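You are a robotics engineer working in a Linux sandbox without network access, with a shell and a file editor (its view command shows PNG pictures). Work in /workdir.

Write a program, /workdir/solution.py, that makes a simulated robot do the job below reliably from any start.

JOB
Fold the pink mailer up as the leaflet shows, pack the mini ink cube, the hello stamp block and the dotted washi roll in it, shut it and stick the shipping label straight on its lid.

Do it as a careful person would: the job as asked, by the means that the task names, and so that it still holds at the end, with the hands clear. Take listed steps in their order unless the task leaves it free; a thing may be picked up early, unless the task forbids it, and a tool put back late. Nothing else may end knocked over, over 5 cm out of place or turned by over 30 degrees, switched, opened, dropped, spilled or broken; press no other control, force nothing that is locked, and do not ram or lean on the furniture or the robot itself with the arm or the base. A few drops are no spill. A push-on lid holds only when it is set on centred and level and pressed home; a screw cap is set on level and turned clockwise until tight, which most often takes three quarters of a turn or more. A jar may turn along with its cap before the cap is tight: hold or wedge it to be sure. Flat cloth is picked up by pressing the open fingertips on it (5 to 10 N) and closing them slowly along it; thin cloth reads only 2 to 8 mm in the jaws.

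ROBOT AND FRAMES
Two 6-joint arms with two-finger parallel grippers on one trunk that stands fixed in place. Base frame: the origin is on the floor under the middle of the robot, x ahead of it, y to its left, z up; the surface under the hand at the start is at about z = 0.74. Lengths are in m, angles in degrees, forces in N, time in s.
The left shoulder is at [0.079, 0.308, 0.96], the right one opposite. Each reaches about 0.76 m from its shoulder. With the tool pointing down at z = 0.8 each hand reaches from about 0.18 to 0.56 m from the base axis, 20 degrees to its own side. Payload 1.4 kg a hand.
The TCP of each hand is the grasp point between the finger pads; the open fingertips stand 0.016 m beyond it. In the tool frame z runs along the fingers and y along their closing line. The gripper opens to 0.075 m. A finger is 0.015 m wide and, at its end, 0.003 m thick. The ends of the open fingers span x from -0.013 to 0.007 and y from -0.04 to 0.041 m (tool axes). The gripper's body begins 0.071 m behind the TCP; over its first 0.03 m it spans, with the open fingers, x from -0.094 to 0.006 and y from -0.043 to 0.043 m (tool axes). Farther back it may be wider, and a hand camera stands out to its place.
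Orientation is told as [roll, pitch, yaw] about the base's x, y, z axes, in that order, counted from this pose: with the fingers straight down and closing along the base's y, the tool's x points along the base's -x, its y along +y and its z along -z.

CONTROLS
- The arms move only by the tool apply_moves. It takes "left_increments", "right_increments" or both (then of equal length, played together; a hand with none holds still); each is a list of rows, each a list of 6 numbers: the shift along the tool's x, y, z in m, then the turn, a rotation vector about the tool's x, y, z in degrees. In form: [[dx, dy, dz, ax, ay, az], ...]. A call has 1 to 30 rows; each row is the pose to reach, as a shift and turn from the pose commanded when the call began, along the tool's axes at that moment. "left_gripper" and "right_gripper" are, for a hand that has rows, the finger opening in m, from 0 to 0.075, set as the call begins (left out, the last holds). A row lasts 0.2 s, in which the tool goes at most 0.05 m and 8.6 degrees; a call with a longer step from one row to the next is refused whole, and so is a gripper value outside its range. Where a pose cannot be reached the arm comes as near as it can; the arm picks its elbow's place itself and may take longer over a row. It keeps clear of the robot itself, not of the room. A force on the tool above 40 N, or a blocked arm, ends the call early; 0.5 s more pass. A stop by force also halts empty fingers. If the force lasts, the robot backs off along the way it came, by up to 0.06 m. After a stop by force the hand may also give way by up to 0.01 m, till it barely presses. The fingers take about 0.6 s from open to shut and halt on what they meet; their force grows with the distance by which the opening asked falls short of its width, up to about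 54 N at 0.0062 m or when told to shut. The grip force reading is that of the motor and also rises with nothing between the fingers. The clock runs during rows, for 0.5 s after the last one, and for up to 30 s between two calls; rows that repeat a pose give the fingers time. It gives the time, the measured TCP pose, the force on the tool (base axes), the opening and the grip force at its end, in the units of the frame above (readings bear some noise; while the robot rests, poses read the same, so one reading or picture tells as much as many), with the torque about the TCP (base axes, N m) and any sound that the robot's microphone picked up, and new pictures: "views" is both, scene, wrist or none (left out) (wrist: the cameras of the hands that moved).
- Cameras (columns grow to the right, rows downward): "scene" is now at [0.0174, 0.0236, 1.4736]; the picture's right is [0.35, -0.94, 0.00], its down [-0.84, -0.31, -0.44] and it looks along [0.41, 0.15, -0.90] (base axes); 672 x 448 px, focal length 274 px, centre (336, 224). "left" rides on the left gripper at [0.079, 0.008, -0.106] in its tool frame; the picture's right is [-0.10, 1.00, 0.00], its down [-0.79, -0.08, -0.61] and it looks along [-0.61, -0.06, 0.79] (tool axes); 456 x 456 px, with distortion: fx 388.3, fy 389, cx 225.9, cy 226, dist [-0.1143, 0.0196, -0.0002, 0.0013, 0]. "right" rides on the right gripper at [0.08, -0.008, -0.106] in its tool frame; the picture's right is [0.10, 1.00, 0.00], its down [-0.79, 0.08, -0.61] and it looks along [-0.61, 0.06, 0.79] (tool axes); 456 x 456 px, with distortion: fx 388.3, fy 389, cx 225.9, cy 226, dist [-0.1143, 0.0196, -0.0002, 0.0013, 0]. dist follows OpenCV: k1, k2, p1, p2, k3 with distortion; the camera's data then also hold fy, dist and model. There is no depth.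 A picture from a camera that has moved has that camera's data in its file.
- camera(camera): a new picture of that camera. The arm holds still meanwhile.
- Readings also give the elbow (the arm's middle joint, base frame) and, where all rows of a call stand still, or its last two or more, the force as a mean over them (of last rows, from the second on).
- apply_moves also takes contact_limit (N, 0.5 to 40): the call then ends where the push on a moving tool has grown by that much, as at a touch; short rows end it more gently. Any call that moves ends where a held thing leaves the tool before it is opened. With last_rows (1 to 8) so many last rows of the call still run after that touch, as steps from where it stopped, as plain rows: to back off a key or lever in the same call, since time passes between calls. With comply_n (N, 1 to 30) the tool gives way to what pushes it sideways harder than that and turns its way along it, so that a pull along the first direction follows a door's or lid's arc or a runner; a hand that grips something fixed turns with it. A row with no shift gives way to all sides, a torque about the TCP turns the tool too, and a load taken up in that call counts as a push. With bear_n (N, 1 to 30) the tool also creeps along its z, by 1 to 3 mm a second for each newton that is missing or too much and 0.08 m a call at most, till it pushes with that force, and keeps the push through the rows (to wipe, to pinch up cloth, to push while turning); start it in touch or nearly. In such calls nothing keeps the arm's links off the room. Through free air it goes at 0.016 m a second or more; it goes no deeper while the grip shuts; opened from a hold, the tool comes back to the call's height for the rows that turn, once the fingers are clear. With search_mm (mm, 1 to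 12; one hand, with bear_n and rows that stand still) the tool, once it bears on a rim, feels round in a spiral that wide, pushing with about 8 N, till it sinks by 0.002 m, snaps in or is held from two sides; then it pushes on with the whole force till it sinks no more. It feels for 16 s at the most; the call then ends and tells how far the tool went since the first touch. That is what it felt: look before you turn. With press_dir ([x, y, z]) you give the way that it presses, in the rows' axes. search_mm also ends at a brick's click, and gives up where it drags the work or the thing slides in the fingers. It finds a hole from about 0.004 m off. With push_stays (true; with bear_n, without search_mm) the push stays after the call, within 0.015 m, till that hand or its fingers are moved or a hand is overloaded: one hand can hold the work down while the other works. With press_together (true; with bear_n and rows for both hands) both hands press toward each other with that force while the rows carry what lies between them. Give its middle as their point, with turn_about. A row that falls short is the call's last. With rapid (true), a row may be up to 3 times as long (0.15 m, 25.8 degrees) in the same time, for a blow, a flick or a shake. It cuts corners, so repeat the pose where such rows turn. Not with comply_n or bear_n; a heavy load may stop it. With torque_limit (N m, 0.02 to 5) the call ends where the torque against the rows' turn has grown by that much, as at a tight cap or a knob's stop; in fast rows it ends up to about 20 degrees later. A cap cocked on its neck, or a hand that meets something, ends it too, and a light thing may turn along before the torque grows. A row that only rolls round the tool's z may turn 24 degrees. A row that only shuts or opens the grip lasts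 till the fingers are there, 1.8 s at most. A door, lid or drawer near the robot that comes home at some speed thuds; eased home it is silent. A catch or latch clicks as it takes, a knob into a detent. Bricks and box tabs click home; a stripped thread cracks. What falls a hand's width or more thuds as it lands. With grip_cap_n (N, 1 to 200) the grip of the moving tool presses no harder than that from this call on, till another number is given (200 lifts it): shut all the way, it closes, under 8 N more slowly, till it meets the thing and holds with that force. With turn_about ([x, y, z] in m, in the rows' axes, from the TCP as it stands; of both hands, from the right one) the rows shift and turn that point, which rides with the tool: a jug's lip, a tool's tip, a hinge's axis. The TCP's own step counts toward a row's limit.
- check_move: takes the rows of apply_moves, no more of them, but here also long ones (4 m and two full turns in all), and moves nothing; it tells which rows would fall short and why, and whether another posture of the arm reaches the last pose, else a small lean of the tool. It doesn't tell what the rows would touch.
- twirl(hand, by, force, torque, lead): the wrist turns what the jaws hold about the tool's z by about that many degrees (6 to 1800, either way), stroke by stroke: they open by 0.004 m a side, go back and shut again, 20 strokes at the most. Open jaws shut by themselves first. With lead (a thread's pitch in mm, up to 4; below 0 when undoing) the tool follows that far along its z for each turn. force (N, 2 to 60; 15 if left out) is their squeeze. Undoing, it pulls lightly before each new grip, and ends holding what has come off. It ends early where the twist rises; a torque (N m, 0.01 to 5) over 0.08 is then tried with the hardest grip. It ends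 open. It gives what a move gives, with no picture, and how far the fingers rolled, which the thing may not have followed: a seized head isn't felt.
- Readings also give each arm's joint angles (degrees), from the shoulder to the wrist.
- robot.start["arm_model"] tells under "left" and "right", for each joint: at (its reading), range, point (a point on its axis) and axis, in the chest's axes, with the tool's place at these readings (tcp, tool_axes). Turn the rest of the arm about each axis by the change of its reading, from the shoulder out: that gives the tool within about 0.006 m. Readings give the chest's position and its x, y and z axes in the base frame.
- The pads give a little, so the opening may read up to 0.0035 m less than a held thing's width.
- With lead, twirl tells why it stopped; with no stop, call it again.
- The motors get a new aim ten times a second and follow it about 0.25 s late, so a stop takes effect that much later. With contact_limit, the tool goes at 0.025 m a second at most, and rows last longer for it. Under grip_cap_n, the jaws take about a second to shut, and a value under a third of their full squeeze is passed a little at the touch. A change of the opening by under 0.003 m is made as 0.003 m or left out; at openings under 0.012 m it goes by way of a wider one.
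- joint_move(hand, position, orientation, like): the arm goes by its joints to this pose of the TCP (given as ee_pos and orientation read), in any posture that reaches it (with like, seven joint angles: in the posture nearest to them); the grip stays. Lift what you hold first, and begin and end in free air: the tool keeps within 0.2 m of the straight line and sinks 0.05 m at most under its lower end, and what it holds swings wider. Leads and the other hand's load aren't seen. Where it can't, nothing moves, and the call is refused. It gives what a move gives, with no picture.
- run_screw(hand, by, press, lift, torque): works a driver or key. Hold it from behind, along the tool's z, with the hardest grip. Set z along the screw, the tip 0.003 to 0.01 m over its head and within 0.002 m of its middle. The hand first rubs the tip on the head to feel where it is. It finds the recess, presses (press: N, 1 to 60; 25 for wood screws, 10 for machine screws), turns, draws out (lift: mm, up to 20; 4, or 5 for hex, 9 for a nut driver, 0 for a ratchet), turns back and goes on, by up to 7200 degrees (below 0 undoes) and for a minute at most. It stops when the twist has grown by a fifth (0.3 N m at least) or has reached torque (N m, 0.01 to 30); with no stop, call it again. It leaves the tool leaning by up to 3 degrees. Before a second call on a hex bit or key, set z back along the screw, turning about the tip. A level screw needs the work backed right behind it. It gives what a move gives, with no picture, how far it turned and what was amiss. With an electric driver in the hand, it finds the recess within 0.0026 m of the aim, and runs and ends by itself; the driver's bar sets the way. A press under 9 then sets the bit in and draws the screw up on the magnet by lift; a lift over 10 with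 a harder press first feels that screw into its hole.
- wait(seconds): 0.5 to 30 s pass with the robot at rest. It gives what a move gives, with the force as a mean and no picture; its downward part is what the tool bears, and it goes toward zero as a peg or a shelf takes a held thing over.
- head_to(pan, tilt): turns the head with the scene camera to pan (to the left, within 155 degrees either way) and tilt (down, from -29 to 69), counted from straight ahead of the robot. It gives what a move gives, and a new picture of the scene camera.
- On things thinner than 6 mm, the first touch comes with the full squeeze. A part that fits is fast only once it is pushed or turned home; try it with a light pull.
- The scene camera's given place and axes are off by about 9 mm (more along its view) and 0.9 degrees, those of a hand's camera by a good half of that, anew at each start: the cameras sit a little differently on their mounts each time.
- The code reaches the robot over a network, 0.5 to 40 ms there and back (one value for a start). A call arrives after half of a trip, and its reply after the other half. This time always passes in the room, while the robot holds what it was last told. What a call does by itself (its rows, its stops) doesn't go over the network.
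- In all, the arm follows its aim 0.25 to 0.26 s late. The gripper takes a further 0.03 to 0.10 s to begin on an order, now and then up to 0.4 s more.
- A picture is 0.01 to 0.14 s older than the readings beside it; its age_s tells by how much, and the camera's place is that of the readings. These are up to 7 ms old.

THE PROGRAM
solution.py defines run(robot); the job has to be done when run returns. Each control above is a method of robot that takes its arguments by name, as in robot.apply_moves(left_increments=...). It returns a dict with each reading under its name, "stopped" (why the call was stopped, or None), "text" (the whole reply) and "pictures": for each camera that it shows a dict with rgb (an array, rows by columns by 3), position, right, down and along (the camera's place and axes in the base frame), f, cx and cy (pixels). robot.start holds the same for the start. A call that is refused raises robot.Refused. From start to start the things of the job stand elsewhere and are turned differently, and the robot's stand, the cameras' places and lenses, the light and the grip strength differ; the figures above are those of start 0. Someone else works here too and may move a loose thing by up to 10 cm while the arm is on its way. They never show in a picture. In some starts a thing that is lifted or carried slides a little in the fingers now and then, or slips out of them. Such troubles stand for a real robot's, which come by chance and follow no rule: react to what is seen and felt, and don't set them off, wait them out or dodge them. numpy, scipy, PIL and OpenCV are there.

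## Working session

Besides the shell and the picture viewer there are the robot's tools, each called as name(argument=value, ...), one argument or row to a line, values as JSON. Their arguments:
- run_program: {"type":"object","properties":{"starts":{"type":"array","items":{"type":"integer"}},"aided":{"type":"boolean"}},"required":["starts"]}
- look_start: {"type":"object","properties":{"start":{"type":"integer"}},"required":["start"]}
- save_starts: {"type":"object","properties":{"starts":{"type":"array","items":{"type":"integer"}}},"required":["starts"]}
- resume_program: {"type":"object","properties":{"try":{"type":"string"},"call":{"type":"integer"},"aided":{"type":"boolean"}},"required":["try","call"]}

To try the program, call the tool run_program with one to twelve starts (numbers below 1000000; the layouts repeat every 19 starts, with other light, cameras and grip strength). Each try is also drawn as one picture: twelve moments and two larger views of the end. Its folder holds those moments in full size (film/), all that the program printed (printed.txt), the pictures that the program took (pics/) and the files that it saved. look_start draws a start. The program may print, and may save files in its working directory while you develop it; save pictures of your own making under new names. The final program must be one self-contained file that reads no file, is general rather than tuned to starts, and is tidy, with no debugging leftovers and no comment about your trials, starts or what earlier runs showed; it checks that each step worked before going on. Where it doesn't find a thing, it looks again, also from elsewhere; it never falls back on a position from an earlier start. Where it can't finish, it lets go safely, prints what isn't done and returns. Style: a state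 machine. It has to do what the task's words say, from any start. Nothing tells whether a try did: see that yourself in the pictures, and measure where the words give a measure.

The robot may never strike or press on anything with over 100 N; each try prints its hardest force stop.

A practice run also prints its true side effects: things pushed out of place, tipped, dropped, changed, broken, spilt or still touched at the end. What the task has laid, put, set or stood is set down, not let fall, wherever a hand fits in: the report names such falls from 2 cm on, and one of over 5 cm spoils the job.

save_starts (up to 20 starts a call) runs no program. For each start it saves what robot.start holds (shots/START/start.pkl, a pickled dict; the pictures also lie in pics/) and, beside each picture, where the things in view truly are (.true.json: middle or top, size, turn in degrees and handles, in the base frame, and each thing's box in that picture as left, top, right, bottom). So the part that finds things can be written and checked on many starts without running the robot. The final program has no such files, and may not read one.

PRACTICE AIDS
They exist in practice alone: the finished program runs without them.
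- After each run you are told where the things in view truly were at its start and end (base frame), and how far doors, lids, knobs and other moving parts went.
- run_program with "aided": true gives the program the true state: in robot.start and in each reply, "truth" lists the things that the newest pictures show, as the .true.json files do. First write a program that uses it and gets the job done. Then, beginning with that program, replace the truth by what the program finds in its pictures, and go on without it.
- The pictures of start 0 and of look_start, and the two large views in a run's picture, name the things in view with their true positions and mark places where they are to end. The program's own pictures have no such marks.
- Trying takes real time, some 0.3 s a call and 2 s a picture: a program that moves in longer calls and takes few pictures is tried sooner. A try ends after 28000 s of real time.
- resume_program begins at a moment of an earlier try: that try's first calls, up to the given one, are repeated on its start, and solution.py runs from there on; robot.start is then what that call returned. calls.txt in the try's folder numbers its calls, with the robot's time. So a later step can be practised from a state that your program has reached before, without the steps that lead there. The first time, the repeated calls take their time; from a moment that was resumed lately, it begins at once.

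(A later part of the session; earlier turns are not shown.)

```bash
cd /workdir && cat > dev/e3.py <<'EOF'
def main(robot):
    j=restore(robot); b=j.body; tr=j.tracker; B=tr.box
    G0=50
    def P(p,g=G0,l=-2): return B@stance((-22,*p),180,l,90)@frame((0,g/2+1,0))
    def s(tag):
        p=(inverse(B)@b.pose('left')@frame((0,-G0/2-1,0)))[:3,3]; log(tag,p[1:],[ang('left '+n) for n in('outer','top','inner')])
    b.view('scene'); s('start'); sync(j,'left','right'); b.view('scene')
    for f in (2.8,2,1,0):
        b.move('left',P((136.6,40)),push=(0,-f,0)); s(f'f{f}')
    for y,z in((133,40),(130,40),(130,44),(130,48),(130,52),(130,56),(130,50),(130,40),(130,30),(130,20),(130,25),(130,30),(130,35),(130,40),(130,45)):
        b.move('left',P((y,z))); s(f'{y},{z}')
EOF
dev/build.py dev/e3.py runs/026_start1/c0154.pkl
```

```text
(no output)
```

resume_program(
  try="026_start1",
  call=154,
  aided=true,
)

```text
start 1: the program ran to its end; ended at 229 s after 24 calls; force stops 0; side effects: km box is still touched; km box left inner is still touched; picture: runs/027_start1/film.png
truly, at the start (base frame, m): pink mailer middle [0.352, 0.001, 0.75], turned -89.0 degrees; mini ink cube middle [0.571, 0.204, 0.758], turned 100.0 degrees; pink mailer inside top [0.356, 0.001, 0.752], turned -89.0 degrees; hello stamp block middle [0.514, 0.273, 0.758], turned 81.0 degrees; dotted washi roll middle [0.395, 0.386, 0.757], turned 137.0 degrees; shipping label middle [0.446, -0.313, 0.824], turned -89.0 degrees; pink mailer right front ear middle [0.277, -0.102, 0.75], turned to -0.0 degrees (shut 90.0, open 0.0); pink mailer front wall middle [0.274, 0.0, 0.75], turned to 0.0 degrees (shut 90.0, open 0.0); pink mailer right outer wall middle [0.353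, -0.109, 0.75], turned to 0.0 degrees (shut 90.0, open 0.0); pink mailer right wall top middle [0.354, -0.139, 0.75], turned to -0.0 degrees (shut 90.0, open 0.0); pink mailer right inner wall middle [0.354, -0.168, 0.75], turned to -0.0 degrees (shut 90.0, open 0.0); pink mailer right back ear middle [0.43, -0.1, 0.75], turned to 0.0 degrees (shut 90.0, open 0.0); pink mailer left front ear middle [0.274, 0.102, 0.75], turned to -0.0 degrees (shut 90.0, open 0.0); pink mailer back wall middle [0.43, 0.002, 0.75], turned to -0.0 degrees (shut 90.0, open 0.0); green project mat middle [0.427, 0.002, 0.744], turned -89.0 degrees; pink mailer left inner wall middle [0.35, 0.17, 0.75], turned to -0.0 degrees (shut 90.0, open 0.0)
truly, at the end (base frame, m): pink mailer middle [0.354, 0.002, 0.75], turned -90.0 degrees; mini ink cube middle [0.572, 0.204, 0.758], turned 100.0 degrees; pink mailer inside top [0.358, 0.002, 0.752], turned -90.0 degrees; hello stamp block middle [0.514, 0.273, 0.758], turned 81.0 degrees; dotted washi roll middle [0.395, 0.386, 0.757], turned 137.0 degrees; shipping label middle [0.446, -0.313, 0.824], turned -89.0 degrees; pink mailer left inner wall middle [0.353, 0.132, 0.789], turned to 6.9 degrees (shut 90.0, open 0.0); pink mailer left wall top middle [0.353, 0.138, 0.76], turned to 88.1 degrees (shut 90.0, open 0.0); pink mailer right outer wall middle [0.354, -0.108, 0.751], turned to 0.0 degrees (shut 90.0, open 0.0); pink mailer left outer wall middle [0.353, 0.112, 0.754], turned to 6.8 degrees (shut 90.0, open 0.0); pink mailer front wall middle [0.295, 0.002, 0.776], turned to 74.5 degrees (shut 90.0, open 0.0); pink mailer right front ear middle [0.293, -0.1, 0.774], turned to -8.6 degrees (shut 90.0, open 0.0); pink mailer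 left front ear middle [0.317, 0.082, 0.781], turned to 89.5 degrees (shut 90.0, open 0.0); pink mailer right wall top middle [0.354, -0.138, 0.751], turned to -0.0 degrees (shut 90.0, open 0.0); green project mat middle [0.427, 0.002, 0.744], turned -89.0 degrees; pink mailer right back ear middle [0.431, -0.1, 0.751], turned to 0.0 degrees (shut 90.0, open 0.0)
truly, parts that move: pink mailer right front ear turns from 90 (shut) to 0 (open) degrees: -0 at the start, -8.6 to -0 on the way, -8.6 at the end; pink mailer front wall turns from 90 (shut) to 0 (open) degrees: 0 at the start, 0 to 74.5 on the way, 74.5 at the end; pink mailer right outer wall turns from 90 (shut) to 0 (open) degrees: 0 at the start, 0 to 0 on the way, 0 at the end; pink mailer right wall top turns from 90 (shut) to 0 (open) degrees: -0 at the start, -0 to -0 on the way, -0 at the end; pink mailer right inner wall turns from 90 (shut) to 0 (open) degrees: -0 at the start, -0 to -0 on the way, -0 at the end; pink mailer right back ear turns from 90 (shut) to 0 (open) degrees: 0 at the start, 0 to 0 on the way, 0 at the end; pink mailer left front ear turns from 90 (shut) to 0 (open) degrees: -0 at the start, -0 to 89.5 on the way, 89.5 at the end; pink mailer back wall turns from 90 (shut) to 0 (open) degrees: -0 at the start, -0 to 0.1 on the way, 0.1 at the end
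```

```bash
cd /workdir && cat $(dev/last)/log.txt; dev/mont.py 2 1 $(dev/last)/o*.jpg
```

```text
start [126.2  44.3] [-0.0, 95.8, 12.3]
[158] look lr box [353.9   1.9  -0. ] T354,2,0 agr 0.56/109 front=74(74) back=1(2) lt=96(96) li=12(12) lfe=89(90) rfe=-9(-9)
f2.8 [126.3  44.3] [0.0, 96.0, 12.0]
f2 [126.5  44.3] [-0.0, 96.1, 11.9]
f1 [129.2  44. ] [0.0, 95.4, 9.7]
f0 [132.7  43.3] [-0.0, 92.4, 9.0]
133,40 [133.   41.1] [0.0, 92.3, 8.7]
130,40 [131.5  40.6] [0.0, 93.7, 8.6]
130,44 [131.6  42.7] [1.5, 92.5, 8.6]
130,48 [131.7  46.5] [5.9, 88.2, 8.2]
130,52 [131.8  49.7] [7.7, 85.9, 7.7]
130,56 [132.3  54. ] [8.5, 84.3, 7.2]
130,50 [132.4  49.4] [4.5, 88.2, 7.6]
130,40 [132.9  39.7] [-0.0, 92.7, 8.6]
130,30 [132.9  29.5] [0.0, 95.2, 9.1]
130,20 [133.8  22.5] [-0.0, 98.4, 8.2]
130,25 [133.6  25.2] [2.1, 96.4, 8.2]
130,30 [133.3  29.1] [5.6, 92.6, 8.1]
130,35 [132.8  33.2] [6.1, 91.4, 7.7]
130,40 [132.6  37.7] [6.2, 89.9, 7.2]
130,45 [133.   42.2] [6.8, 88.1, 6.9]
(456, 912, 3)
```

View /workdir/tmp/m.png

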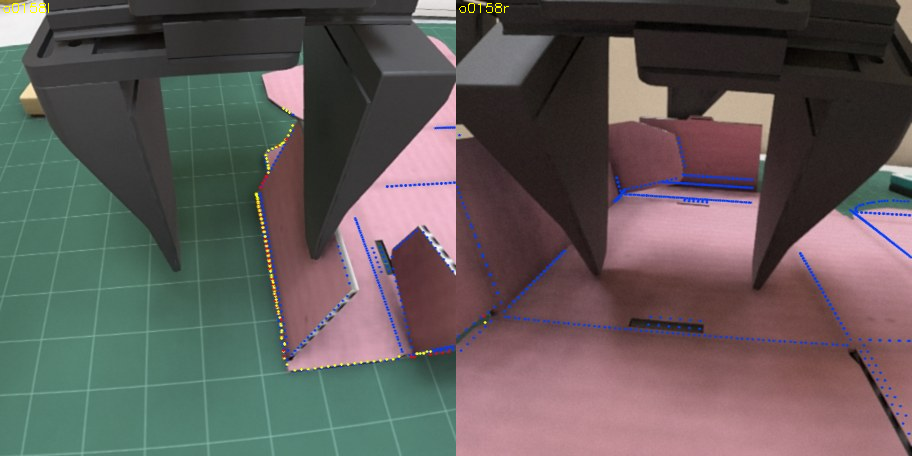

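```bash
cd /workdir && cat > dev/e2.py <<'EOF'
def main(robot):
    j=restore(robot); b=j.body; tr=j.tracker; B=tr.box
    for at in ARM_AT.values(): tr.state[at+2]+=1.1
    G0=50
    def P(p,g=G0,l=-2): return B@stance((-22,*p),180,l,90)@frame((0,g/2+1,0))
    U=lambda a:vec(cos(a),sin(a))
    def S(o,t,i,r): return vec(83.2,1.35)+53.1*U(o)+6.9*U(o+t)+r*U(o+t+i)+1.8*U(o+t+i-90)
    def T(o,t,i,r):
        p,e=S(o,t,i,r),S(o,t,i,52)
        return vec(max(p[0],e[0]+.2*(e[1]-p[1])),p[1]) if o+t+i<120 else p
    def Fm(o,t,i,r,mo,mt):
        p=S(o,t,i,r); a=p-vec(83.2,1.35); c=a-53.1*U(o); return vec(0,*np.linalg.solve([[-a[1],a[0]],[-c[1],c[0]]],[mo,mt]))
    def F(a,n,t=1): return vec(0,*(t*U(a+90)-n*U(a)))
    def seat(N): b.move('left',P((201,4)),P((199,1)),speed=50,gap=G0); b.move('left',P((196,.5)),speed=20,push=(0,-.5,-1)); b.move('left',P((195,.5)),push=(0,-N,-1))
    b.view('scene'); W=lambda:[ang('left '+n) for n in('outer','top','inner')]
    def C(a,r=57): return P(vec(138,.3)+r*U(a))
    for k in range(4):
        seat(4); b.move('left',C(13),speed=20,push=(0,-4,0)); t=W(); b.move('left',*[C(13,58)]*5,C(13,64),push=[(0,-f,0) for f in(2,1.3,.8,.4,0,0)]); log('pre',t,W())
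        seat(5)
        for A in(range(5,31,5),range(35,46,5),range(50,61,5)):
            b.move('left',*[C(a) for a in A],push=[F(min(a,42),np.interp(a,(30,60),(6,4)),.5) for a in A]); st(j,'lift',['left'])
            if ang('left inner')<4: break
        else: break
        b.move('left',C(A[-1],75),C(10,75))
    R=31
    b.move('left',C(66,53),P(T(0,60,13,R)),push=(0,-1.3,-1.5),speed=30); st(j,'curl',['left'])
    b.move('left',P(T(0,68,13,R)),push=(0,-1.5,-.5),speed=30); st(j,'curl',['left']); checkpoint(j,'curl')
    for O in((5,10),(15,20),(25,30),(40,50),(60,70),(78,84)):
        b.move('left',*[P(T(o,68,13,R)) for o in O],push=[Fm(o,68,13,R if o>20 else 45,100,80) for o in O],speed=40); st(j,'outer',['left'])
    sync(j,'left','right'); checkpoint(j,'up')
    for t,i,g in((75,25,50),(80,40,46),(85,52,36),(90,62,28),(90,74,21),(90,84,14),(90,90,9),(90,90,4),(90,90,0)):
        b.move('left',P(S(87,t,i,R),max(g,9)),push=(0,.5,-3 if i<60 else -1),gap=g,speed=60); st(j,f'i{i} g{g}',['left'])
        if i in(52,84): sync(j,'left','right')
    b.move('left',b.goal('left'),gap=30); st(j,'open',['left']); b.move('left',shifted(b.goal('left'),60*EZ)); st(j,'off',[]); sync(j,'left','right','scene'); checkpoint(j,'side')
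EOF
dev/build.py dev/e2.py runs/022_start1/c0141.pkl
```

```text
(no output)
```

resume_program(
  try="022_start1",
  call=141,
  aided=true,
)

```text
start 1: the program ran to its end; ended at 236 s after 44 calls; force stops 0; side effects: km box is still touched; picture: runs/028_start1/film.png
truly, at the start (base frame, m): pink mailer middle [0.352, 0.001, 0.75], turned -89.0 degrees; mini ink cube middle [0.571, 0.204, 0.758], turned 100.0 degrees; pink mailer inside top [0.356, 0.001, 0.752], turned -89.0 degrees; hello stamp block middle [0.514, 0.273, 0.758], turned 81.0 degrees; dotted washi roll middle [0.395, 0.386, 0.757], turned 137.0 degrees; shipping label middle [0.446, -0.313, 0.824], turned -89.0 degrees; pink mailer right front ear middle [0.277, -0.102, 0.75], turned to -0.0 degrees (shut 90.0, open 0.0); pink mailer front wall middle [0.274, 0.0, 0.75], turned to 0.0 degrees (shut 90.0, open 0.0); pink mailer right outer wall middle [0.353, -0.109, 0.75], turned to 0.0 degrees (shut 90.0, open 0.0); pink mailer right wall top middle [0.354, -0.139, 0.75], turned to -0.0 degrees (shut 90.0, open 0.0); pink mailer right inner wall middle [0.354, -0.168, 0.75], turned to -0.0 degrees (shut 90.0, open 0.0); pink mailer right back ear middle [0.43, -0.1, 0.75], turned to 0.0 degrees (shut 90.0, open 0.0); pink mailer left front ear middle [0.274, 0.102, 0.75], turned to -0.0 degrees (shut 90.0, open 0.0); pink mailer back wall middle [0.43, 0.002, 0.75], turned to -0.0 degrees (shut 90.0, open 0.0); green project mat middle [0.427, 0.002, 0.744], turned -89.0 degrees; pink mailer left inner wall middle [0.35, 0.17, 0.75], turned to -0.0 degrees (shut 90.0, open 0.0)
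truly, at the end (base frame, m): pink mailer middle [0.354, 0.002, 0.75], turned -90.0 degrees; mini ink cube middle [0.572, 0.204, 0.758], turned 100.0 degrees; pink mailer inside top [0.358, 0.002, 0.752], turned -90.0 degrees; hello stamp block middle [0.514, 0.273, 0.758], turned 81.0 degrees; dotted washi roll middle [0.395, 0.386, 0.757], turned 137.0 degrees; shipping label middle [0.446, -0.313, 0.824], turned -89.0 degrees; pink mailer right outer wall middle [0.354, -0.108, 0.751], turned to 0.0 degrees (shut 90.0, open 0.0); pink mailer left front ear middle [0.317, 0.082, 0.781], turned to 89.5 degrees (shut 90.0, open 0.0); pink mailer front wall middle [0.295, 0.002, 0.776], turned to 74.7 degrees (shut 90.0, open 0.0); pink mailer right front ear middle [0.293, -0.1, 0.774], turned to -8.6 degrees (shut 90.0, open 0.0); pink mailer right wall top middle [0.354, -0.138, 0.751], turned to -0.0 degrees (shut 90.0, open 0.0); green project mat middle [0.427, 0.002, 0.744], turned -89.0 degrees; pink mailer right back ear middle [0.431, -0.1, 0.751], turned to 0.0 degrees (shut 90.0, open 0.0); pink mailer back wall middle [0.432, 0.002, 0.751], turned to 0.0 degrees (shut 90.0, open 0.0); pink mailer left outer wall middle [0.353, 0.112, 0.75], turned to -0.0 degrees (shut 90.0, open 0.0); pink mailer left inner wall middle [0.353, 0.161, 0.773], turned to 1.5 degrees (shut 90.0, open 0.0)
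truly, parts that move: pink mailer right front ear turns from 90 (shut) to 0 (open) degrees: -0 at the start, -8.6 to -0 on the way, -8.6 at the end; pink mailer front wall turns from 90 (shut) to 0 (open) degrees: 0 at the start, 0 to 74.8 on the way, 74.7 at the end; pink mailer right outer wall turns from 90 (shut) to 0 (open) degrees: 0 at the start, 0 to 0 on the way, 0 at the end; pink mailer right wall top turns from 90 (shut) to 0 (open) degrees: -0 at the start, -0 to -0 on the way, -0 at the end; pink mailer right inner wall turns from 90 (shut) to 0 (open) degrees: -0 at the start, -0 to -0 on the way, -0 at the end; pink mailer right back ear turns from 90 (shut) to 0 (open) degrees: 0 at the start, 0 to 0 on the way, 0 at the end; pink mailer left front ear turns from 90 (shut) to 0 (open) degrees: -0 at the start, -0 to 90.2 on the way, 89.5 at the end; pink mailer back wall turns from 90 (shut) to 0 (open) degrees: -0 at the start, -0 to 0.1 on the way, 0 at the end
```

```bash
cd /workdir && cat $(dev/last)/log.txt
```

```text
pre [2.6, 3.9, 3.7] [1, 0.8, 0.9]
[151] lift l[-23.2 215.3  25.9] e[-1.2  2.  -3.8] g49.3 T354,2,0 front:74 lo:4 lt:11 li:10 rfe:-9
[152] lift l[-23.3 209.8  38.3] e[-1.3  5.5 -3.2] g49.3 T354,2,0 front:74 lo:6 lt:16 li:15 rfe:-9
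[153] lift l[-23.3 194.1  49.2] e[-1.3  1.6 -1.4] g49.3 T354,2,0 front:74 lt:45 li:15 rfe:-9
[154] curl l[-24.3 202.7  41.1] e[-2.3 16.   3.7] g49.3 T354,2,0 front:74 lt:36 li:10 rfe:-9
[155] curl l[-23.9 199.4  45.2] e[-1.9 20.4  6.2] g49.0 T354,2,0 front:74 lt:40 li:12 rfe:-9
== checkpoint 155 curl t=216.6
[156] outer l[-23.9 176.8  56.7] e[-1.9  8.8  7.4] g49.3 T354,2,0 front:74 lt:64 li:15 rfe:-9
[157] outer l[-24.  153.5  62.2] e[-2.  -1.8  4.1] g49.7 T354,2,0 front:74 back:2 lo:7 lt:82 li:14 lfe:90 rfe:-9
[158] outer l[-24.3 142.   65.1] e[-2.3 -2.8 -0.1] g49.7 T354,2,0 front:74 back:2 lo:14 lt:87 li:14 lfe:90 rfe:-9
[159] outer l[-19.5 114.9  70.6] e[ 2.5 -6.1 -3. ] g49.7 T354,2,0 front:74 back:2 lt:43 li:2 lfe:90 rfe:-9
[160] outer l[-21.4  90.5  69.5] e[ 0.6 -5.4 -3.9] g49.7 T354,2,0 front:74 li:2 lfe:90 rfe:-9
[161] outer l[-23.2  75.8  63.6] e[-1.2 -3.4 -4.5] g49.7 T354,2,0 front:74 lt:43 lfe:90 rfe:-9
[164] look lr box [353.8   2.    0.1] T354,2,0 agr 0.46/94 front=74(74) lo=1(-0) lt=44(43) li=0(2) lfe=90(90) rfe=-9(-9)
== checkpoint 164 up t=223.1
[165] i25 g50 l[-24.9  76.7  48.8] e[-2.9  2.5 -6.6] g49.7 T354,2,0 front:74 lt:43 li:2 lfe:90 rfe:-9
[166] i40 g46 l[-26.2  78.2  37.3] e[-4.1  3.6 -7. ] g45.8 T354,2,0 front:74 lt:43 li:2 lfe:90 rfe:-9
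[167] i52 g36 l[-25.6  77.8  28.6] e[-3.5  3.4 -7.1] g35.7 T354,2,0 front:74 lt:43 li:2 lfe:90 rfe:-9
[170] look lr box [353.5   2.   -0.3] T354,2,0 agr 0.54/80 front=75(74) back=-1(0) lt=43(43) li=1(2) lfe=90(90) rfe=-9(-9)
[171] i62 g28 l[-25.3  80.4  26.5] e[-3.   4.2 -3.1] g27.6 T354,2,0 front:74 lt:43 li:2 lfe:90 rfe:-9
[172] i74 g21 l[-25.5  82.6  23.1] e[-3.2  4.2 -3.3] g20.6 T354,2,0 front:74 lt:43 li:2 lfe:90 rfe:-9
[173] i84 g14 l[-24.5  83.9  21.5] e[-2.2  3.9 -3.2] g13.6 T354,2,0 front:74 lt:43 li:2 lfe:90 rfe:-9
[176] look lr box [353.7   1.9  -0.4] T354,2,0 agr 0.73/98 front=74(74) back=-2(0) lid=-1 lt=43(43) li=1(2) lfe=90(90) rfe=-9(-9)
[177] i90 g9 l[-25.   85.   20.8] e[-2.4  4.2 -3.3] g9.5 T354,2,0 front:74 lt:43 li:2 lfe:85 rfe:-9
[178] i90 g4 l[-24.1  82.   20.6] e[-1.5  1.2 -3.5] g3.8 T354,2,0 front:75 lt:43 li:2 lfe:88 rfe:-9
[179] i90 g0 l[-24.1  80.5  20.6] e[-1.5 -0.3 -3.4] g2.1 T354,2,0 z1 t0 front:75 lt:43 li:2 lfe:90 rfe:-9
[180] open l[-24.5  81.8  20.5] e[-2.   1.  -3.5] g30.1 T354,2,0 front:75 lt:43 li:2 lfe:90 rfe:-9
[181] off  T354,2,0 front:75 lt:43 li:2 lfe:90 rfe:-9
[185] look lrs box [354.2   2.2   0.1] T354,2,0 agr 0.70/355 front=75(75) lid=-1 lo=1(-0) lt=43 li=1(2) lfe=89(90) rfe=-8(-9)
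== checkpoint 185 side t=235.8
```

```bash
cd /workdir && cat > dev/e2.py <<'EOF'
def main(robot):
    j=restore(robot); b=j.body; tr=j.tracker; B=tr.box
    for at in ARM_AT.values(): tr.state[at+2]+=1.1
    G0=50
    def P(p,g=G0,l=-2): return B@stance((-22,*p),180,l,90)@frame((0,g/2+1,0))
    U=lambda a:vec(cos(a),sin(a))
    def S(o,t,i,r): return vec(83.2,1.35)+53.1*U(o)+6.9*U(o+t)+r*U(o+t+i)+1.8*U(o+t+i-90)
    def T(o,t,i,r,l):
        a=o+t+i; fl=101-l
        return P(S(o,t,i,r) if a>fl else S(o,t,i,52)-(52-r)*U(fl),l=l)
    def Fm(o,t,i,r,mo,mt):
        p=S(o,t,i,r); a=p-vec(83.2,1.35); c=a-53.1*U(o); return vec(0,*np.linalg.solve([[-a[1],a[0]],[-c[1],c[0]]],[mo,mt]))
    def F(a,n,t=1): return vec(0,*(t*U(a+90)-n*U(a)))
    def seat(N): b.move('left',P((201,4)),P((199,1)),speed=50,gap=G0); b.move('left',P((196,.5)),speed=20,push=(0,-.5,-1)); b.move('left',P((195,.5)),push=(0,-N,-1))
    b.view('scene'); W=lambda:[ang('left '+n) for n in('outer','top','inner')]
    def C(a,r=57): return P(vec(138,.3)+r*U(a))
    for k in range(4):
        seat(4); b.move('left',C(13),speed=20,push=(0,-4,0)); t=W(); b.move('left',*[C(13,58)]*5,C(13,64),push=[(0,-f,0) for f in(2,1.3,.8,.4,0,0)]); log('pre',t,W())
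        seat(5)
        for A in(range(5,31,5),range(35,46,5),range(50,76,5)):
            b.move('left',*[C(a) for a in A],push=[F(min(a,42),np.interp(a,(30,60,75),(6,4,2.5)),.5) for a in A]); st(j,'lift',['left'])
            if ang('left inner')<4: break
        else: break
        b.move('left',C(A[-1],75),C(10,75))
    R=31
    b.move('left',P((175,45)),P((202,40))); st(j,'rest',[])
    b.move('left',P((200,12),l=10)); checkpoint(j,'curl')
    for Q in(((0,30,5),(0,38,8),(3,42,10)),((10,48,11),(20,50,11)),((30,50,11),(40,52,11)),((50,54,12),(60,58,12)),((70,62,13),(78,66,13)),((84,72,13),)):
        b.move('left',*[T(*q,R,np.interp(q[0],(40,80),(10,0))) for q in Q],push=[Fm(*q,R if sum(q)>91 else 52,80,65) for q in Q],speed=40); st(j,str(Q[-1]),['left'])
    sync(j,'left','right'); checkpoint(j,'up')
    assert ang('left outer')>60
    for t,i,g in((75,25,50),(80,40,46),(85,52,36),(90,62,28),(90,74,21),(90,84,14),(90,90,9),(90,90,4),(90,90,0)):
        b.move('left',P(S(87,t,i,R),max(g,9)),push=(0,.5,-3 if i<60 else -1),gap=g,speed=60); st(j,f'i{i} g{g}',['left'])
        if i in(52,84): sync(j,'left','right')
    b.move('left',b.goal('left'),gap=30); st(j,'open',['left']); b.move('left',shifted(b.goal('left'),60*EZ)); st(j,'off',[]); sync(j,'left','right','scene'); checkpoint(j,'side')
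EOF
dev/build.py dev/e2.py runs/022_start1/c0141.pkl
```

```text
(no output)
```

resume_program(
  try="022_start1",
  call=141,
  aided=true,
)

```text
start 1: the program ran to its end; ended at 232 s after 32 calls; force stops 0; side effects: km box left side is still touched; km box left inner is still touched; picture: runs/029_start1/film.png
truly, at the start (base frame, m): pink mailer middle [0.352, 0.001, 0.75], turned -89.0 degrees; mini ink cube middle [0.571, 0.204, 0.758], turned 100.0 degrees; pink mailer inside top [0.356, 0.001, 0.752], turned -89.0 degrees; hello stamp block middle [0.514, 0.273, 0.758], turned 81.0 degrees; dotted washi roll middle [0.395, 0.386, 0.757], turned 137.0 degrees; shipping label middle [0.446, -0.313, 0.824], turned -89.0 degrees; pink mailer right front ear middle [0.277, -0.102, 0.75], turned to -0.0 degrees (shut 90.0, open 0.0); pink mailer front wall middle [0.274, 0.0, 0.75], turned to 0.0 degrees (shut 90.0, open 0.0); pink mailer right outer wall middle [0.353, -0.109, 0.75], turned to 0.0 degrees (shut 90.0, open 0.0); pink mailer right wall top middle [0.354, -0.139, 0.75], turned to -0.0 degrees (shut 90.0, open 0.0); pink mailer right inner wall middle [0.354, -0.168, 0.75], turned to -0.0 degrees (shut 90.0, open 0.0); pink mailer right back ear middle [0.43, -0.1, 0.75], turned to 0.0 degrees (shut 90.0, open 0.0); pink mailer left front ear middle [0.274, 0.102, 0.75], turned to -0.0 degrees (shut 90.0, open 0.0); pink mailer back wall middle [0.43, 0.002, 0.75], turned to -0.0 degrees (shut 90.0, open 0.0); green project mat middle [0.427, 0.002, 0.744], turned -89.0 degrees; pink mailer left inner wall middle [0.35, 0.17, 0.75], turned to -0.0 degrees (shut 90.0, open 0.0)
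truly, at the end (base frame, m): pink mailer middle [0.354, 0.002, 0.751], turned -90.0 degrees; mini ink cube middle [0.572, 0.204, 0.758], turned 100.0 degrees; pink mailer inside top [0.358, 0.002, 0.752], turned -90.0 degrees; hello stamp block middle [0.514, 0.273, 0.758], turned 81.0 degrees; shipping label middle [0.446, -0.313, 0.824], turned -89.0 degrees; pink mailer left front ear middle [0.318, 0.082, 0.78], turned to 89.5 degrees (shut 90.0, open 0.0); pink mailer left wall top middle [0.353, 0.083, 0.806], turned to 44.2 degrees (shut 90.0, open 0.0); pink mailer left inner wall middle [0.353, 0.073, 0.784], turned to 118.3 degrees (shut 90.0, open 0.0); pink mailer left outer wall middle [0.353, 0.085, 0.777], turned to 89.9 degrees (shut 90.0, open 0.0); pink mailer right outer wall middle [0.354, -0.108, 0.75], turned to 0.0 degrees (shut 90.0, open 0.0); pink mailer front wall middle [0.296, 0.002, 0.776], turned to 76.3 degrees (shut 90.0, open 0.0); pink mailer right front ear middle [0.293, -0.1, 0.774], turned to -8.6 degrees (shut 90.0, open 0.0); green project mat middle [0.427, 0.002, 0.744], turned -89.0 degrees; pink mailer right wall top middle [0.354, -0.138, 0.751], turned to -0.0 degrees (shut 90.0, open 0.0); pink mailer right back ear middle [0.431, -0.1, 0.751], turned to 0.0 degrees (shut 90.0, open 0.0); pink mailer back wall middle [0.432, 0.002, 0.751], turned to 0.0 degrees (shut 90.0, open 0.0)
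truly, parts that move: pink mailer right front ear turns from 90 (shut) to 0 (open) degrees: -0 at the start, -8.6 to -0 on the way, -8.6 at the end; pink mailer front wall turns from 90 (shut) to 0 (open) degrees: 0 at the start, 0 to 76.3 on the way, 76.3 at the end; pink mailer right outer wall turns from 90 (shut) to 0 (open) degrees: 0 at the start, 0 to 0 on the way, 0 at the end; pink mailer right wall top turns from 90 (shut) to 0 (open) degrees: -0 at the start, -0 to -0 on the way, -0 at the end; pink mailer right inner wall turns from 90 (shut) to 0 (open) degrees: -0 at the start, -0 to -0 on the way, -0 at the end; pink mailer right back ear turns from 90 (shut) to 0 (open) degrees: 0 at the start, 0 to 0 on the way, 0 at the end; pink mailer left front ear turns from 90 (shut) to 0 (open) degrees: -0 at the start, -0 to 92.9 on the way, 89.5 at the end; pink mailer back wall turns from 90 (shut) to 0 (open) degrees: -0 at the start, -0 to 0.1 on the way, 0 at the end
```

```bash
cd /workdir && cat $(dev/last)/log.txt
```

```text
pre [2.6, 3.9, 3.7] [1, 0.8, 0.9]
[151] lift l[-23.4 215.6  26. ] e[-1.4  2.2 -3.7] g49.3 T354,2,0 front:74 lo:4 lt:10 li:10 rfe:-9
[152] lift l[-23.7 209.9  37.9] e[-1.7  5.6 -3.6] g49.3 T354,2,0 front:74 lo:6 lt:16 li:15 rfe:-9
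[153] lift l[-24.  178.8  55.4] e[-2.   0.1 -0.9] g49.7 T354,2,0 front:74 lt:63 li:15 rfe:-9
[154] rest  T354,2,0 front:74 lo:1 lt:28 li:2 rfe:-9
== checkpoint 155 curl t=217.2
[156] (3, 42, 10) l[-23.6 200.2  25.4] e[-1.6  1.8  0.4] g49.7 T354,2,0 front:74 lt:47 li:7 rfe:-9
[157] (20, 50, 11) l[-24.  172.6  49.5] e[-2.   1.3 -2.1] g49.7 T354,2,0 front:74 lo:14 lt:58 li:10 rfe:-9
[158] (40, 52, 11) l[-24.5 145.   65.7] e[-2.5  1.  -2.7] g49.7 T354,2,0 front:74 back:2 lo:33 lt:64 li:11 lfe:90 rfe:-9
[159] (60, 58, 12) l[-24.2 117.2  73.3] e[-2.2  3.4 -2.8] g49.7 T354,2,0 front:74 back:2 lo:52 lt:69 li:11 lfe:90 rfe:-9
[160] (78, 66, 13) l[-24.4  88.2  69.5] e[-2.4  1.4 -1.4] g49.7 T354,2,0 front:74 back:2 lo:74 lt:74 li:11 lfe:90 rfe:-9
[161] (84, 72, 13) l[-24.   79.5  63.3] e[-2.   1.1 -1.3] g49.7 T354,2,0 front:74 back:2 lo:80 lt:79 li:11 lfe:90 rfe:-9
[164] look lr box [353.8   2.1   0. ] T354,2,0 agr 0.36/47 front=74(74) back=1(2) lo=80(80) lt=79(79) li=11(11) lfe=90(90) rfe=-9(-9)
== checkpoint 164 up t=225.8
[165] i25 g50 l[-24.1  76.4  57.9] e[-1.9  2.4  2.4] g49.7 T354,2,0 front:75 back:2 lo:82 lt:75 li:24 lfe:93 rfe:-9
[166] i40 g46 l[-24.   75.2  49.4] e[-1.8  0.9  5.1] g45.8 T354,2,0 front:75 back:2 lo:84 lt:57 li:57 lfe:93 rfe:-9
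[167] i52 g36 l[-24.   73.4  43.3] e[-1.8 -0.8  7.6] g35.7 T354,2,0 front:75 back:2 lo:85 lt:47 li:79 lfe:89 rfe:-9
[170] look lr box [353.5   2.    0.1] T354,2,0 agr 0.52/40 front=75(75) back=-1(0) lo=85(85) lt=47(50) li=79(78) lfe=89(88) rfe=-9(-9)
[171] i62 g28 l[-23.   73.3  33.1] e[-1.3 -3.   3.5] g28.0 T354,2,0 front:75 lo:88 lt:61 li:84 lfe:89 rfe:-9
[172] i74 g21 l[-22.8  75.8  32.6] e[-1.1 -2.7  6.2] g21.3 T354,2,0 front:76 lo:89 lt:58 li:97 lfe:89 rfe:-9
  call 173 apply_moves {'stopped': 'stopped in row 1 (left hand): the held thing left the tool; the commanded pose is now the measured one', 'stopped in row 1 (left hand)': 'the held thing left the tool; the commanded pose is now the measured one'}
^^^^^^^^^^^^^^^^^^^^^^^^^^^^^^^^^^^^^^^^^^^^^^^^^^^^^
  File "solution.py", line 759, in follow
    self.play(joint_paths, pushes, grips, **options)
    ~~~~~~~~~^^^^^^^^^^^^^^^^^^^^^^^^^^^^^^^^^^^^^^^
  File "solution.py", line 746, in play
    self.send(commands, grips, **options)
    ~~~~~~~~~^^^^^^^^^^^^^^^^^^^^^^^^^^^^
  File "solution.py", line 731, in send
    raise Trouble(f"a move was cut short ({problem}: {self.reply.get(problem, '')})")
<run_path>.Trouble: a move was cut short (stopped in row 1 (left hand): the held thing left the tool; the commanded pose is now the measured one: )
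```

```bash
cd /workdir && python3 - <<'EOF'
p='src/50_motion.py'; s=open(p).read()
old=s[s.index("    def send(self"):s.index("    def play(self")]
new='''    def send(self, commands, grips=None, **options):
        """Plays lists of commanded poses, one a row. Card that slides in the fingers only interrupts them."""
        to_tcp = frame(-TIP_BEYOND_TCP * EZ)
        slips = 0
        while len(next(iter(commands.values()))):
            commands = in_steps({hand: [self.arms[hand].command] + poses for hand, poses in commands.items()}, 46, 8)
            arguments = dict(options)
            for hand, poses in commands.items():
                back = inverse(self.arms[hand].command @ to_tcp)
                steps = [back @ pose @ to_tcp for pose in poses[:30]]
                arguments[hand + "_increments"] = [[*(step[:3, 3] / 1000).tolist(), *rotvec_of(step[:3, :3]).tolist()]
                                                   for step in steps]
                if hand in (grips or {}):
                    arguments[hand + "_gripper"] = float(np.clip(grips[hand], 0, OPEN)) / 1000
            try:
                self.note(self.robot.apply_moves(**arguments))
                problem = self.reply["stopped"] or next((key for key in self.reply if "out of reach" in key), None)
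            except self.robot.Refused as refusal:
                problem = str(refusal)
            if problem and "left the tool" in problem and slips < 6:
                slips += 1
                done = int(re.search(r"row (\\d+)", problem + " row 1").group(1)) - 1
                for hand in commands:
                    self.arms[hand].command = read_pose(self.reply, hand)
            elif problem:
                for hand in commands:
                    self.arms[hand] = Arm(hand, self.reply)
                raise Trouble(f"a move was cut short ({problem})")
            else:
                done = 30
                for hand, poses in commands.items():
                    self.arms[hand].command = poses[:30][-1]
            commands = {hand: poses[done:] for hand, poses in commands.items()}

'''
open(p,'w').write(s.replace(old,new))
p='src/10_geometry.py'; s=open(p).read(); open(p,'w').write(s.replace("import cv2\n","import re\n\nimport cv2\n",1))
EOF
cat > dev/e3.py <<'EOF'
def main(robot):
    j=restore(robot); b=j.body; tr=j.tracker; B=tr.box
    G0=50; R=31
    def P(p,g=G0,l=-2): return B@stance((-22,*p),180,l,90)@frame((0,g/2+1,0))
    U=lambda a:vec(cos(a),sin(a))
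    def S(o,t,i,r): return vec(83.2,1.35)+53.1*U(o)+6.9*U(o+t)+r*U(o+t+i)+1.8*U(o+t+i-90)
    b.view('scene')
    for t,i,g in((75,25,50),(80,40,46),(85,52,36),(90,62,28),(90,74,21),(90,84,14),(90,90,10),(90,90,6),(90,90,0)):
        b.move('left',P(S(89,t,i,R),max(g,9)),push=(0,.5,-3 if i<60 else -1),gap=g,speed=60); b.grip('left',g); st(j,f'i{i} g{g} F{b.reply["left_grasp_force"]}')
    sync(j,'left','right'); checkpoint(j,'squeezed'); b.view('scene')
    for f in(4,8,12):
        b.move('left',b.goal('left'),push=(0,0,-f)); st(j,f'down{f}',['left'])
    b.move('left',b.goal('left')); b.move('left',b.goal('left'),gap=30); st(j,'open',['left']); b.move('left',shifted(b.goal('left'),60*EZ)); st(j,'off',[]); sync(j,'left','right','scene'); checkpoint(j,'side')
EOF
dev/build.py dev/e3.py runs/029_start1/c0164.pkl
```

```text
(no output)
```

resume_program(
  try="029_start1",
  call=164,
  aided=true,
)

```text
start 1: the program ran to its end; ended at 250 s after 34 calls; force stops 0; side effects: none; picture: runs/030_start1/film.png
truly, at the start (base frame, m): pink mailer middle [0.352, 0.001, 0.75], turned -89.0 degrees; mini ink cube middle [0.571, 0.204, 0.758], turned 100.0 degrees; pink mailer inside top [0.356, 0.001, 0.752], turned -89.0 degrees; hello stamp block middle [0.514, 0.273, 0.758], turned 81.0 degrees; dotted washi roll middle [0.395, 0.386, 0.757], turned 137.0 degrees; shipping label middle [0.446, -0.313, 0.824], turned -89.0 degrees; pink mailer right front ear middle [0.277, -0.102, 0.75], turned to -0.0 degrees (shut 90.0, open 0.0); pink mailer front wall middle [0.274, 0.0, 0.75], turned to 0.0 degrees (shut 90.0, open 0.0); pink mailer right outer wall middle [0.353, -0.109, 0.75], turned to 0.0 degrees (shut 90.0, open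 0.0); pink mailer right wall top middle [0.354, -0.139, 0.75], turned to -0.0 degrees (shut 90.0, open 0.0); pink mailer right inner wall middle [0.354, -0.168, 0.75], turned to -0.0 degrees (shut 90.0, open 0.0); pink mailer right back ear middle [0.43, -0.1, 0.75], turned to 0.0 degrees (shut 90.0, open 0.0); pink mailer left front ear middle [0.274, 0.102, 0.75], turned to -0.0 degrees (shut 90.0, open 0.0); pink mailer back wall middle [0.43, 0.002, 0.75], turned to -0.0 degrees (shut 90.0, open 0.0); green project mat middle [0.427, 0.002, 0.744], turned -89.0 degrees; pink mailer left inner wall middle [0.35, 0.17, 0.75], turned to -0.0 degrees (shut 90.0, open 0.0)
truly, at the end (base frame, m): pink mailer middle [0.351, 0.007, 0.751], turned -90.0 degrees; mini ink cube middle [0.572, 0.204, 0.758], turned 100.0 degrees; pink mailer inside top [0.355, 0.007, 0.752], turned -90.0 degrees; hello stamp block middle [0.514, 0.273, 0.758], turned 81.0 degrees; dotted washi roll middle [0.395, 0.386, 0.757], turned 137.0 degrees; shipping label middle [0.446, -0.313, 0.824], turned -89.0 degrees; pink mailer left inner wall middle [0.352, 0.098, 0.805], turned to 73.0 degrees (shut 90.0, open 0.0); pink mailer right outer wall middle [0.35, -0.103, 0.751], turned to 0.9 degrees (shut 90.0, open 0.0); pink mailer left wall top middle [0.352, 0.123, 0.796], turned to 40.6 degrees (shut 90.0, open 0.0); pink mailer left front ear middle [0.317, 0.088, 0.78], turned to 88.2 degrees (shut 90.0, open 0.0); pink mailer right front ear middle [0.29, -0.094, 0.774], turned to -8.6 degrees (shut 90.0, open 0.0); pink mailer left outer wall middle [0.352, 0.107, 0.772], turned to 52.2 degrees (shut 90.0, open 0.0); pink mailer front wall middle [0.294, 0.008, 0.776], turned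 to 78.6 degrees (shut 90.0, open 0.0); pink mailer right wall top middle [0.35, -0.132, 0.751], turned to 0.1 degrees (shut 90.0, open 0.0); pink mailer right back ear middle [0.427, -0.095, 0.751], turned to 1.4 degrees (shut 90.0, open 0.0); green project mat middle [0.427, 0.002, 0.744], turned -89.0 degrees
truly, parts that move: pink mailer right front ear turns from 90 (shut) to 0 (open) degrees: -0 at the start, -8.6 to -0 on the way, -8.6 at the end; pink mailer front wall turns from 90 (shut) to 0 (open) degrees: 0 at the start, 0 to 79.1 on the way, 78.6 at the end; pink mailer right outer wall turns from 90 (shut) to 0 (open) degrees: 0 at the start, 0 to 0.9 on the way, 0.9 at the end; pink mailer right wall top turns from 90 (shut) to 0 (open) degrees: -0 at the start, -0 to 0.1 on the way, 0.1 at the end; pink mailer right inner wall turns from 90 (shut) to 0 (open) degrees: -0 at the start, -0 to -0 on the way, -0 at the end; pink mailer right back ear turns from 90 (shut) to 0 (open) degrees: 0 at the start, 0 to 1.4 on the way, 1.4 at the end; pink mailer left front ear turns from 90 (shut) to 0 (open) degrees: -0 at the start, -0 to 96.3 on the way, 88.2 at the end; pink mailer back wall turns from 90 (shut) to 0 (open) degrees: -0 at the start, -0 to 0.1 on the way, -0 at the end
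```

```bash
cd /workdir && cat $(dev/last)/log.txt; dev/mont.py 4 .8 $(dev/last)/o*[lr].jpg
```

```text
[167] i25 g50 F0.7 l[-24.2  75.1  57.2] e[-2.2  2.5  3.1] g49.7 r[ -2.2 -45.2   3.9] e[-2.9 -3.5 -0.5] g55.6 T354,2,0 front:75 back:2 lo:84 lt:74 li:24 lfe:96 rfe:-9
[169] i40 g46 F0.5 l[-23.7  74.6  48.6] e[-1.7  1.2  5.5] g45.8 r[ -2.2 -45.2   3.9] e[-2.9 -3.5 -0.5] g55.6 T354,2,0 front:75 back:2 lo:86 lt:58 li:56 lfe:96 rfe:-9
[171] i52 g36 F0.3 l[-23.5  73.3  34.5] e[-1.5 -0.1 -0.3] g36.0 r[ -2.2 -45.2   3.9] e[-2.9 -3.5 -0.5] g55.6 T354,2,0 front:75 back:2 lo:88 lt:62 li:76 lfe:89 rfe:-9
[173] i62 g28 F0.7 l[-23.3  73.   32. ] e[-1.3 -2.6  3.1] g28.0 r[ -2.2 -45.2   3.9] e[-2.9 -3.5 -0.5] g55.6 T354,2,0 front:76 back:2 lo:88 lt:61 li:85 lfe:89 rfe:-9
[175] i74 g21 F2.4 l[-23.4  75.5  31.2] e[-1.4 -2.5  5.3] g21.3 r[ -2.2 -45.2   3.9] e[-2.9 -3.5 -0.5] g55.6 T354,2,0 front:76 back:2 lo:89 lt:57 li:98 lfe:89 rfe:-9
  call 176 apply_moves {'stopped': 'stopped in row 1 (left hand): the held thing left the tool; the commanded pose is now the measured one', 'stopped in row 1 (left hand)': 'the held thing left the tool; the commanded pose is now the measured one'}
[178] i84 g14 F7.8 l[-22.8  77.2  30.1] e[-0.8 -2.4  5.8] g15.0 r[  1.2 -41.2   7.9] e[0.5 0.5 3.5] g55.6 T354,2,0 front:77 back:2 lo:90 lt:44 li:121 lfe:90 rfe:-9
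[180] i90 g10 F11.1 l[-22.5  78.9  29.5] e[-0.5 -2.   5.7] g11.2 r[  1.2 -41.2   7.9] e[0.5 0.5 3.5] g55.6 T354,2,0 front:78 back:2 lo:90 lt:50 li:123 lfe:90 rfe:-9
[182] i90 g6 F20.2 l[-22.1  80.2  28.9] e[-0.1 -0.2  5.2] g8.8 r[  1.2 -41.2   7.9] e[0.5 0.5 3.5] g55.6 T354,2,0 front:78 back:2 lo:90 lt:56 li:123 lfe:90 rfe:-9
[184] i90 g0 F58.8 l[-22.2  80.1  28.8] e[-0.2 -0.3  5.1] g8.0 r[  1.2 -41.2   7.9] e[0.5 0.5 3.5] g55.6 T354,2,0 front:78 back:2 lo:90 lt:56 li:123 lfe:90 rfe:-9
[187] look lr box [354.    2.3  -0.3] T354,2,0 agr 0.57/71 front=79(78) lo=90(90) lt=56(56) li=123(123) lfe=90(90) rfe=-9(-9)
== checkpoint 187 squeezed t=243.9
[189] down4 l[-23.2  78.9  28.3] e[-0.6 -0.9  4.5] g8.0 T354,2,0 front:79 lo:90 lt:56 li:123 lfe:90 rfe:-9
[190] down8 l[-23.   79.2  28.1] e[-0.4 -0.6  4.3] g8.0 T354,2,0 front:79 lo:90 lt:56 li:123 lfe:90 rfe:-9
[191] down12 l[-23.2  78.7  27.6] e[-0.5 -1.1  3.9] g8.0 T354,2,0 front:79 lo:90 lt:56 li:123 lfe:90 rfe:-9
[193] open l[-19.   77.7  25.3] e[ 3.6 -2.1  1.5] g30.1 T354,4,-1 front:79 lo:88 lt:54 li:100 lfe:89 rfe:-9
[194] off  T351,7,0 z1 t0 front:79 lo:52 lt:41 li:73 lfe:88 ro:1 rfe:-9 rbe:1
[198] look lrs box [351.    7.2  -0.4] T351,7,0 z1 t0 agr 0.46/193 front=79(79) lo=52(52) lt=40(41) li=73(73) lfe=88(88) ro=1(1) rfe=-8(-9) rbe=1(1)
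== checkpoint 198 side t=249.8
(365, 1460, 3)
```

View /workdir/tmp/m.png

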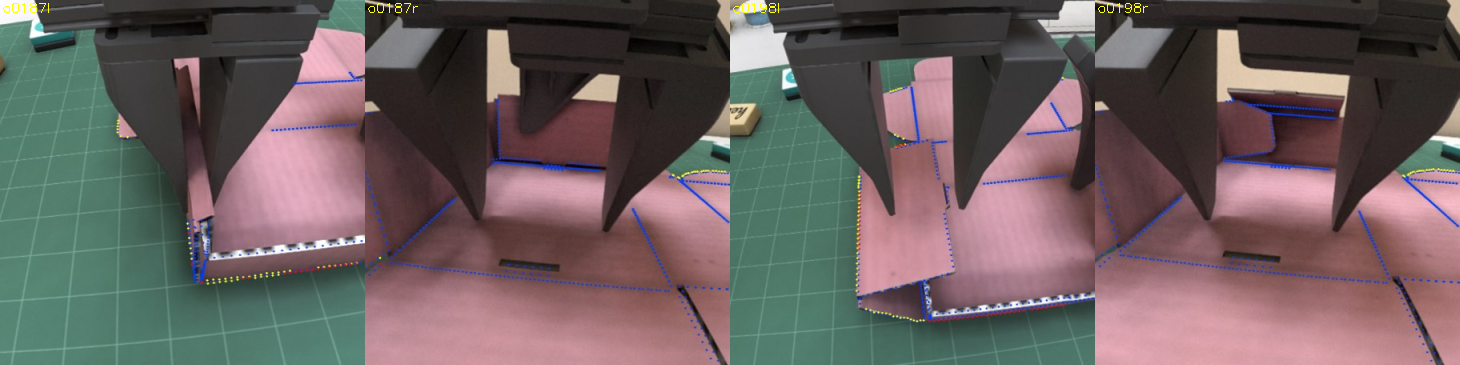

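```bash
cd /workdir && python3 - <<'EOF'
p='src/50_motion.py'; s=open(p).read()
s=s.replace('''                for hand in commands:
                    self.arms[hand].command = read_pose(self.reply, hand)
            elif problem:
                for hand in commands:
                    self.arms[hand] = Arm(hand, self.reply)
''','''                for hand, arm in self.arms.items():
                    commands.setdefault(hand, [arm.command] * len(poses))
                    arm.command = read_pose(self.reply, hand)
            elif problem:
                for hand in HANDS if self.reply["stopped"] else commands:
                    self.arms[hand] = Arm(hand, self.reply)
''')
open(p,'w').write(s)
EOF
cat > dev/e3.py <<'EOF'
def main(robot):
    j=restore(robot); b=j.body; tr=j.tracker; B=tr.box
    b.arms['right']=Arm('right',b.reply)
    b.move('right',shifted(b.goal('right'),70*EZ)); b.get_in_step('right')
    def P(z): return B@stance((-22,80,z),180)
    b.view('scene')
    for g in(11,9,7):
        b.move('left',P(29),gap=g); b.grip('left',g); st(j,f'g{g} F{b.reply["left_grasp_force"]}',['left'])
        for f in(6,12,18):
            b.move('left',P(26),push=(0,0,-f)); st(j,f'down{f}',['left'])
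            if b.pose('left')[2,3]<20: break
    b.move('left',P(b.pose('left')[2,3]),gap=9); sync(j,'left','scene'); checkpoint(j,'a')
    Q=lambda x,z:B@stance((x,0,z),-90,45,-110)
    b.swing({'right':Q(-80,80)},grips={'right':0}); b.move('right',Q(-75,40))
    for x in(-60,-56,-53,-50,-45):
        b.move('right',Q(x,40),push=(2,0,0)); st(j,f'x{x}',['right'])
    b.move('right',Q(-75,40)); st(j,'off',['left']); checkpoint(j,'b')
    z=b.pose('left')[2,3]
    for f in(6,12,18,24):
        b.move('left',P(z),push=(0,0,-f)); st(j,f'down{f}',['left'])
    b.move('left',P(b.pose('left')[2,3]),gap=0); b.grip('left',0); st(j,'hard',['left'])
    b.move('left',b.goal('left'),gap=16); st(j,'open',['left']); sync(j,'left','right','scene')
EOF
dev/build.py dev/e3.py runs/030_start1/c0187.pkl
```

```text
(no output)
```

resume_program(
  try="030_start1",
  call=187,
  aided=true,
)

```text
start 1: the program ran to its end; ended at 271 s after 35 calls; force stops 0; side effects: km box is still touched; km box left inner is still touched; picture: runs/031_start1/film.png
truly, at the start (base frame, m): pink mailer middle [0.352, 0.001, 0.75], turned -89.0 degrees; mini ink cube middle [0.571, 0.204, 0.758], turned 100.0 degrees; pink mailer inside top [0.356, 0.001, 0.752], turned -89.0 degrees; hello stamp block middle [0.514, 0.273, 0.758], turned 81.0 degrees; dotted washi roll middle [0.395, 0.386, 0.757], turned 137.0 degrees; shipping label middle [0.446, -0.313, 0.824], turned -89.0 degrees; pink mailer right front ear middle [0.277, -0.102, 0.75], turned to -0.0 degrees (shut 90.0, open 0.0); pink mailer front wall middle [0.274, 0.0, 0.75], turned to 0.0 degrees (shut 90.0, open 0.0); pink mailer right outer wall middle [0.353, -0.109, 0.75], turned to 0.0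 degrees (shut 90.0, open 0.0); pink mailer right wall top middle [0.354, -0.139, 0.75], turned to -0.0 degrees (shut 90.0, open 0.0); pink mailer right inner wall middle [0.354, -0.168, 0.75], turned to -0.0 degrees (shut 90.0, open 0.0); pink mailer right back ear middle [0.43, -0.1, 0.75], turned to 0.0 degrees (shut 90.0, open 0.0); pink mailer left front ear middle [0.274, 0.102, 0.75], turned to -0.0 degrees (shut 90.0, open 0.0); pink mailer back wall middle [0.43, 0.002, 0.75], turned to -0.0 degrees (shut 90.0, open 0.0); green project mat middle [0.427, 0.002, 0.744], turned -89.0 degrees; pink mailer left inner wall middle [0.35, 0.17, 0.75], turned to -0.0 degrees (shut 90.0, open 0.0)
truly, at the end (base frame, m): pink mailer middle [0.36, 0.008, 0.75], turned -90.0 degrees; mini ink cube middle [0.572, 0.204, 0.758], turned 100.0 degrees; pink mailer inside top [0.364, 0.008, 0.752], turned -90.0 degrees; hello stamp block middle [0.514, 0.273, 0.758], turned 81.0 degrees; shipping label middle [0.446, -0.313, 0.824], turned -89.0 degrees; pink mailer left front ear middle [0.326, 0.088, 0.779], turned to 89.6 degrees (shut 90.0, open 0.0); pink mailer left outer wall middle [0.36, 0.091, 0.777], turned to 90.1 degrees (shut 90.0, open 0.0); pink mailer left inner wall middle [0.36, 0.084, 0.781], turned to 115.8 degrees (shut 90.0, open 0.0); pink mailer front wall middle [0.304, 0.008, 0.776], turned to 80.6 degrees (shut 90.0, open 0.0); pink mailer left wall top middle [0.36, 0.088, 0.805], turned to 61.4 degrees (shut 90.0, open 0.0); pink mailer right front ear middle [0.301, -0.094, 0.775], turned to -8.6 degrees (shut 90.0, open 0.0); pink mailer left back ear middle [0.437, 0.11, 0.751], turned to 0.1 degrees (shut 90.0, open 0.0); green project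 mat middle [0.427, 0.002, 0.744], turned -89.0 degrees; pink mailer back wall middle [0.438, 0.008, 0.75], turned to -0.0 degrees (shut 90.0, open 0.0); pink mailer right inner wall middle [0.36, -0.161, 0.751], turned to 0.1 degrees (shut 90.0, open 0.0); pink mailer left lid wing middle [0.515, 0.099, 0.751], turned to 0.0 degrees (shut 90.0, open 0.0)
truly, parts that move: pink mailer right front ear turns from 90 (shut) to 0 (open) degrees: -0 at the start, -8.6 to -0 on the way, -8.6 at the end; pink mailer front wall turns from 90 (shut) to 0 (open) degrees: 0 at the start, 0 to 80.6 on the way, 80.6 at the end; pink mailer right outer wall turns from 90 (shut) to 0 (open) degrees: 0 at the start, 0 to 0.4 on the way, 0.3 at the end; pink mailer right wall top turns from 90 (shut) to 0 (open) degrees: -0 at the start, -0 to 0.1 on the way, 0.1 at the end; pink mailer right inner wall turns from 90 (shut) to 0 (open) degrees: -0 at the start, -0 to 0.1 on the way, 0.1 at the end; pink mailer right back ear turns from 90 (shut) to 0 (open) degrees: 0 at the start, 0 to 0.5 on the way, 0.5 at the end; pink mailer left front ear turns from 90 (shut) to 0 (open) degrees: -0 at the start, -0 to 96.3 on the way, 89.6 at the end; pink mailer back wall turns from 90 (shut) to 0 (open) degrees: -0 at the start, -0 to 0.3 on the way, -0 at the end
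```

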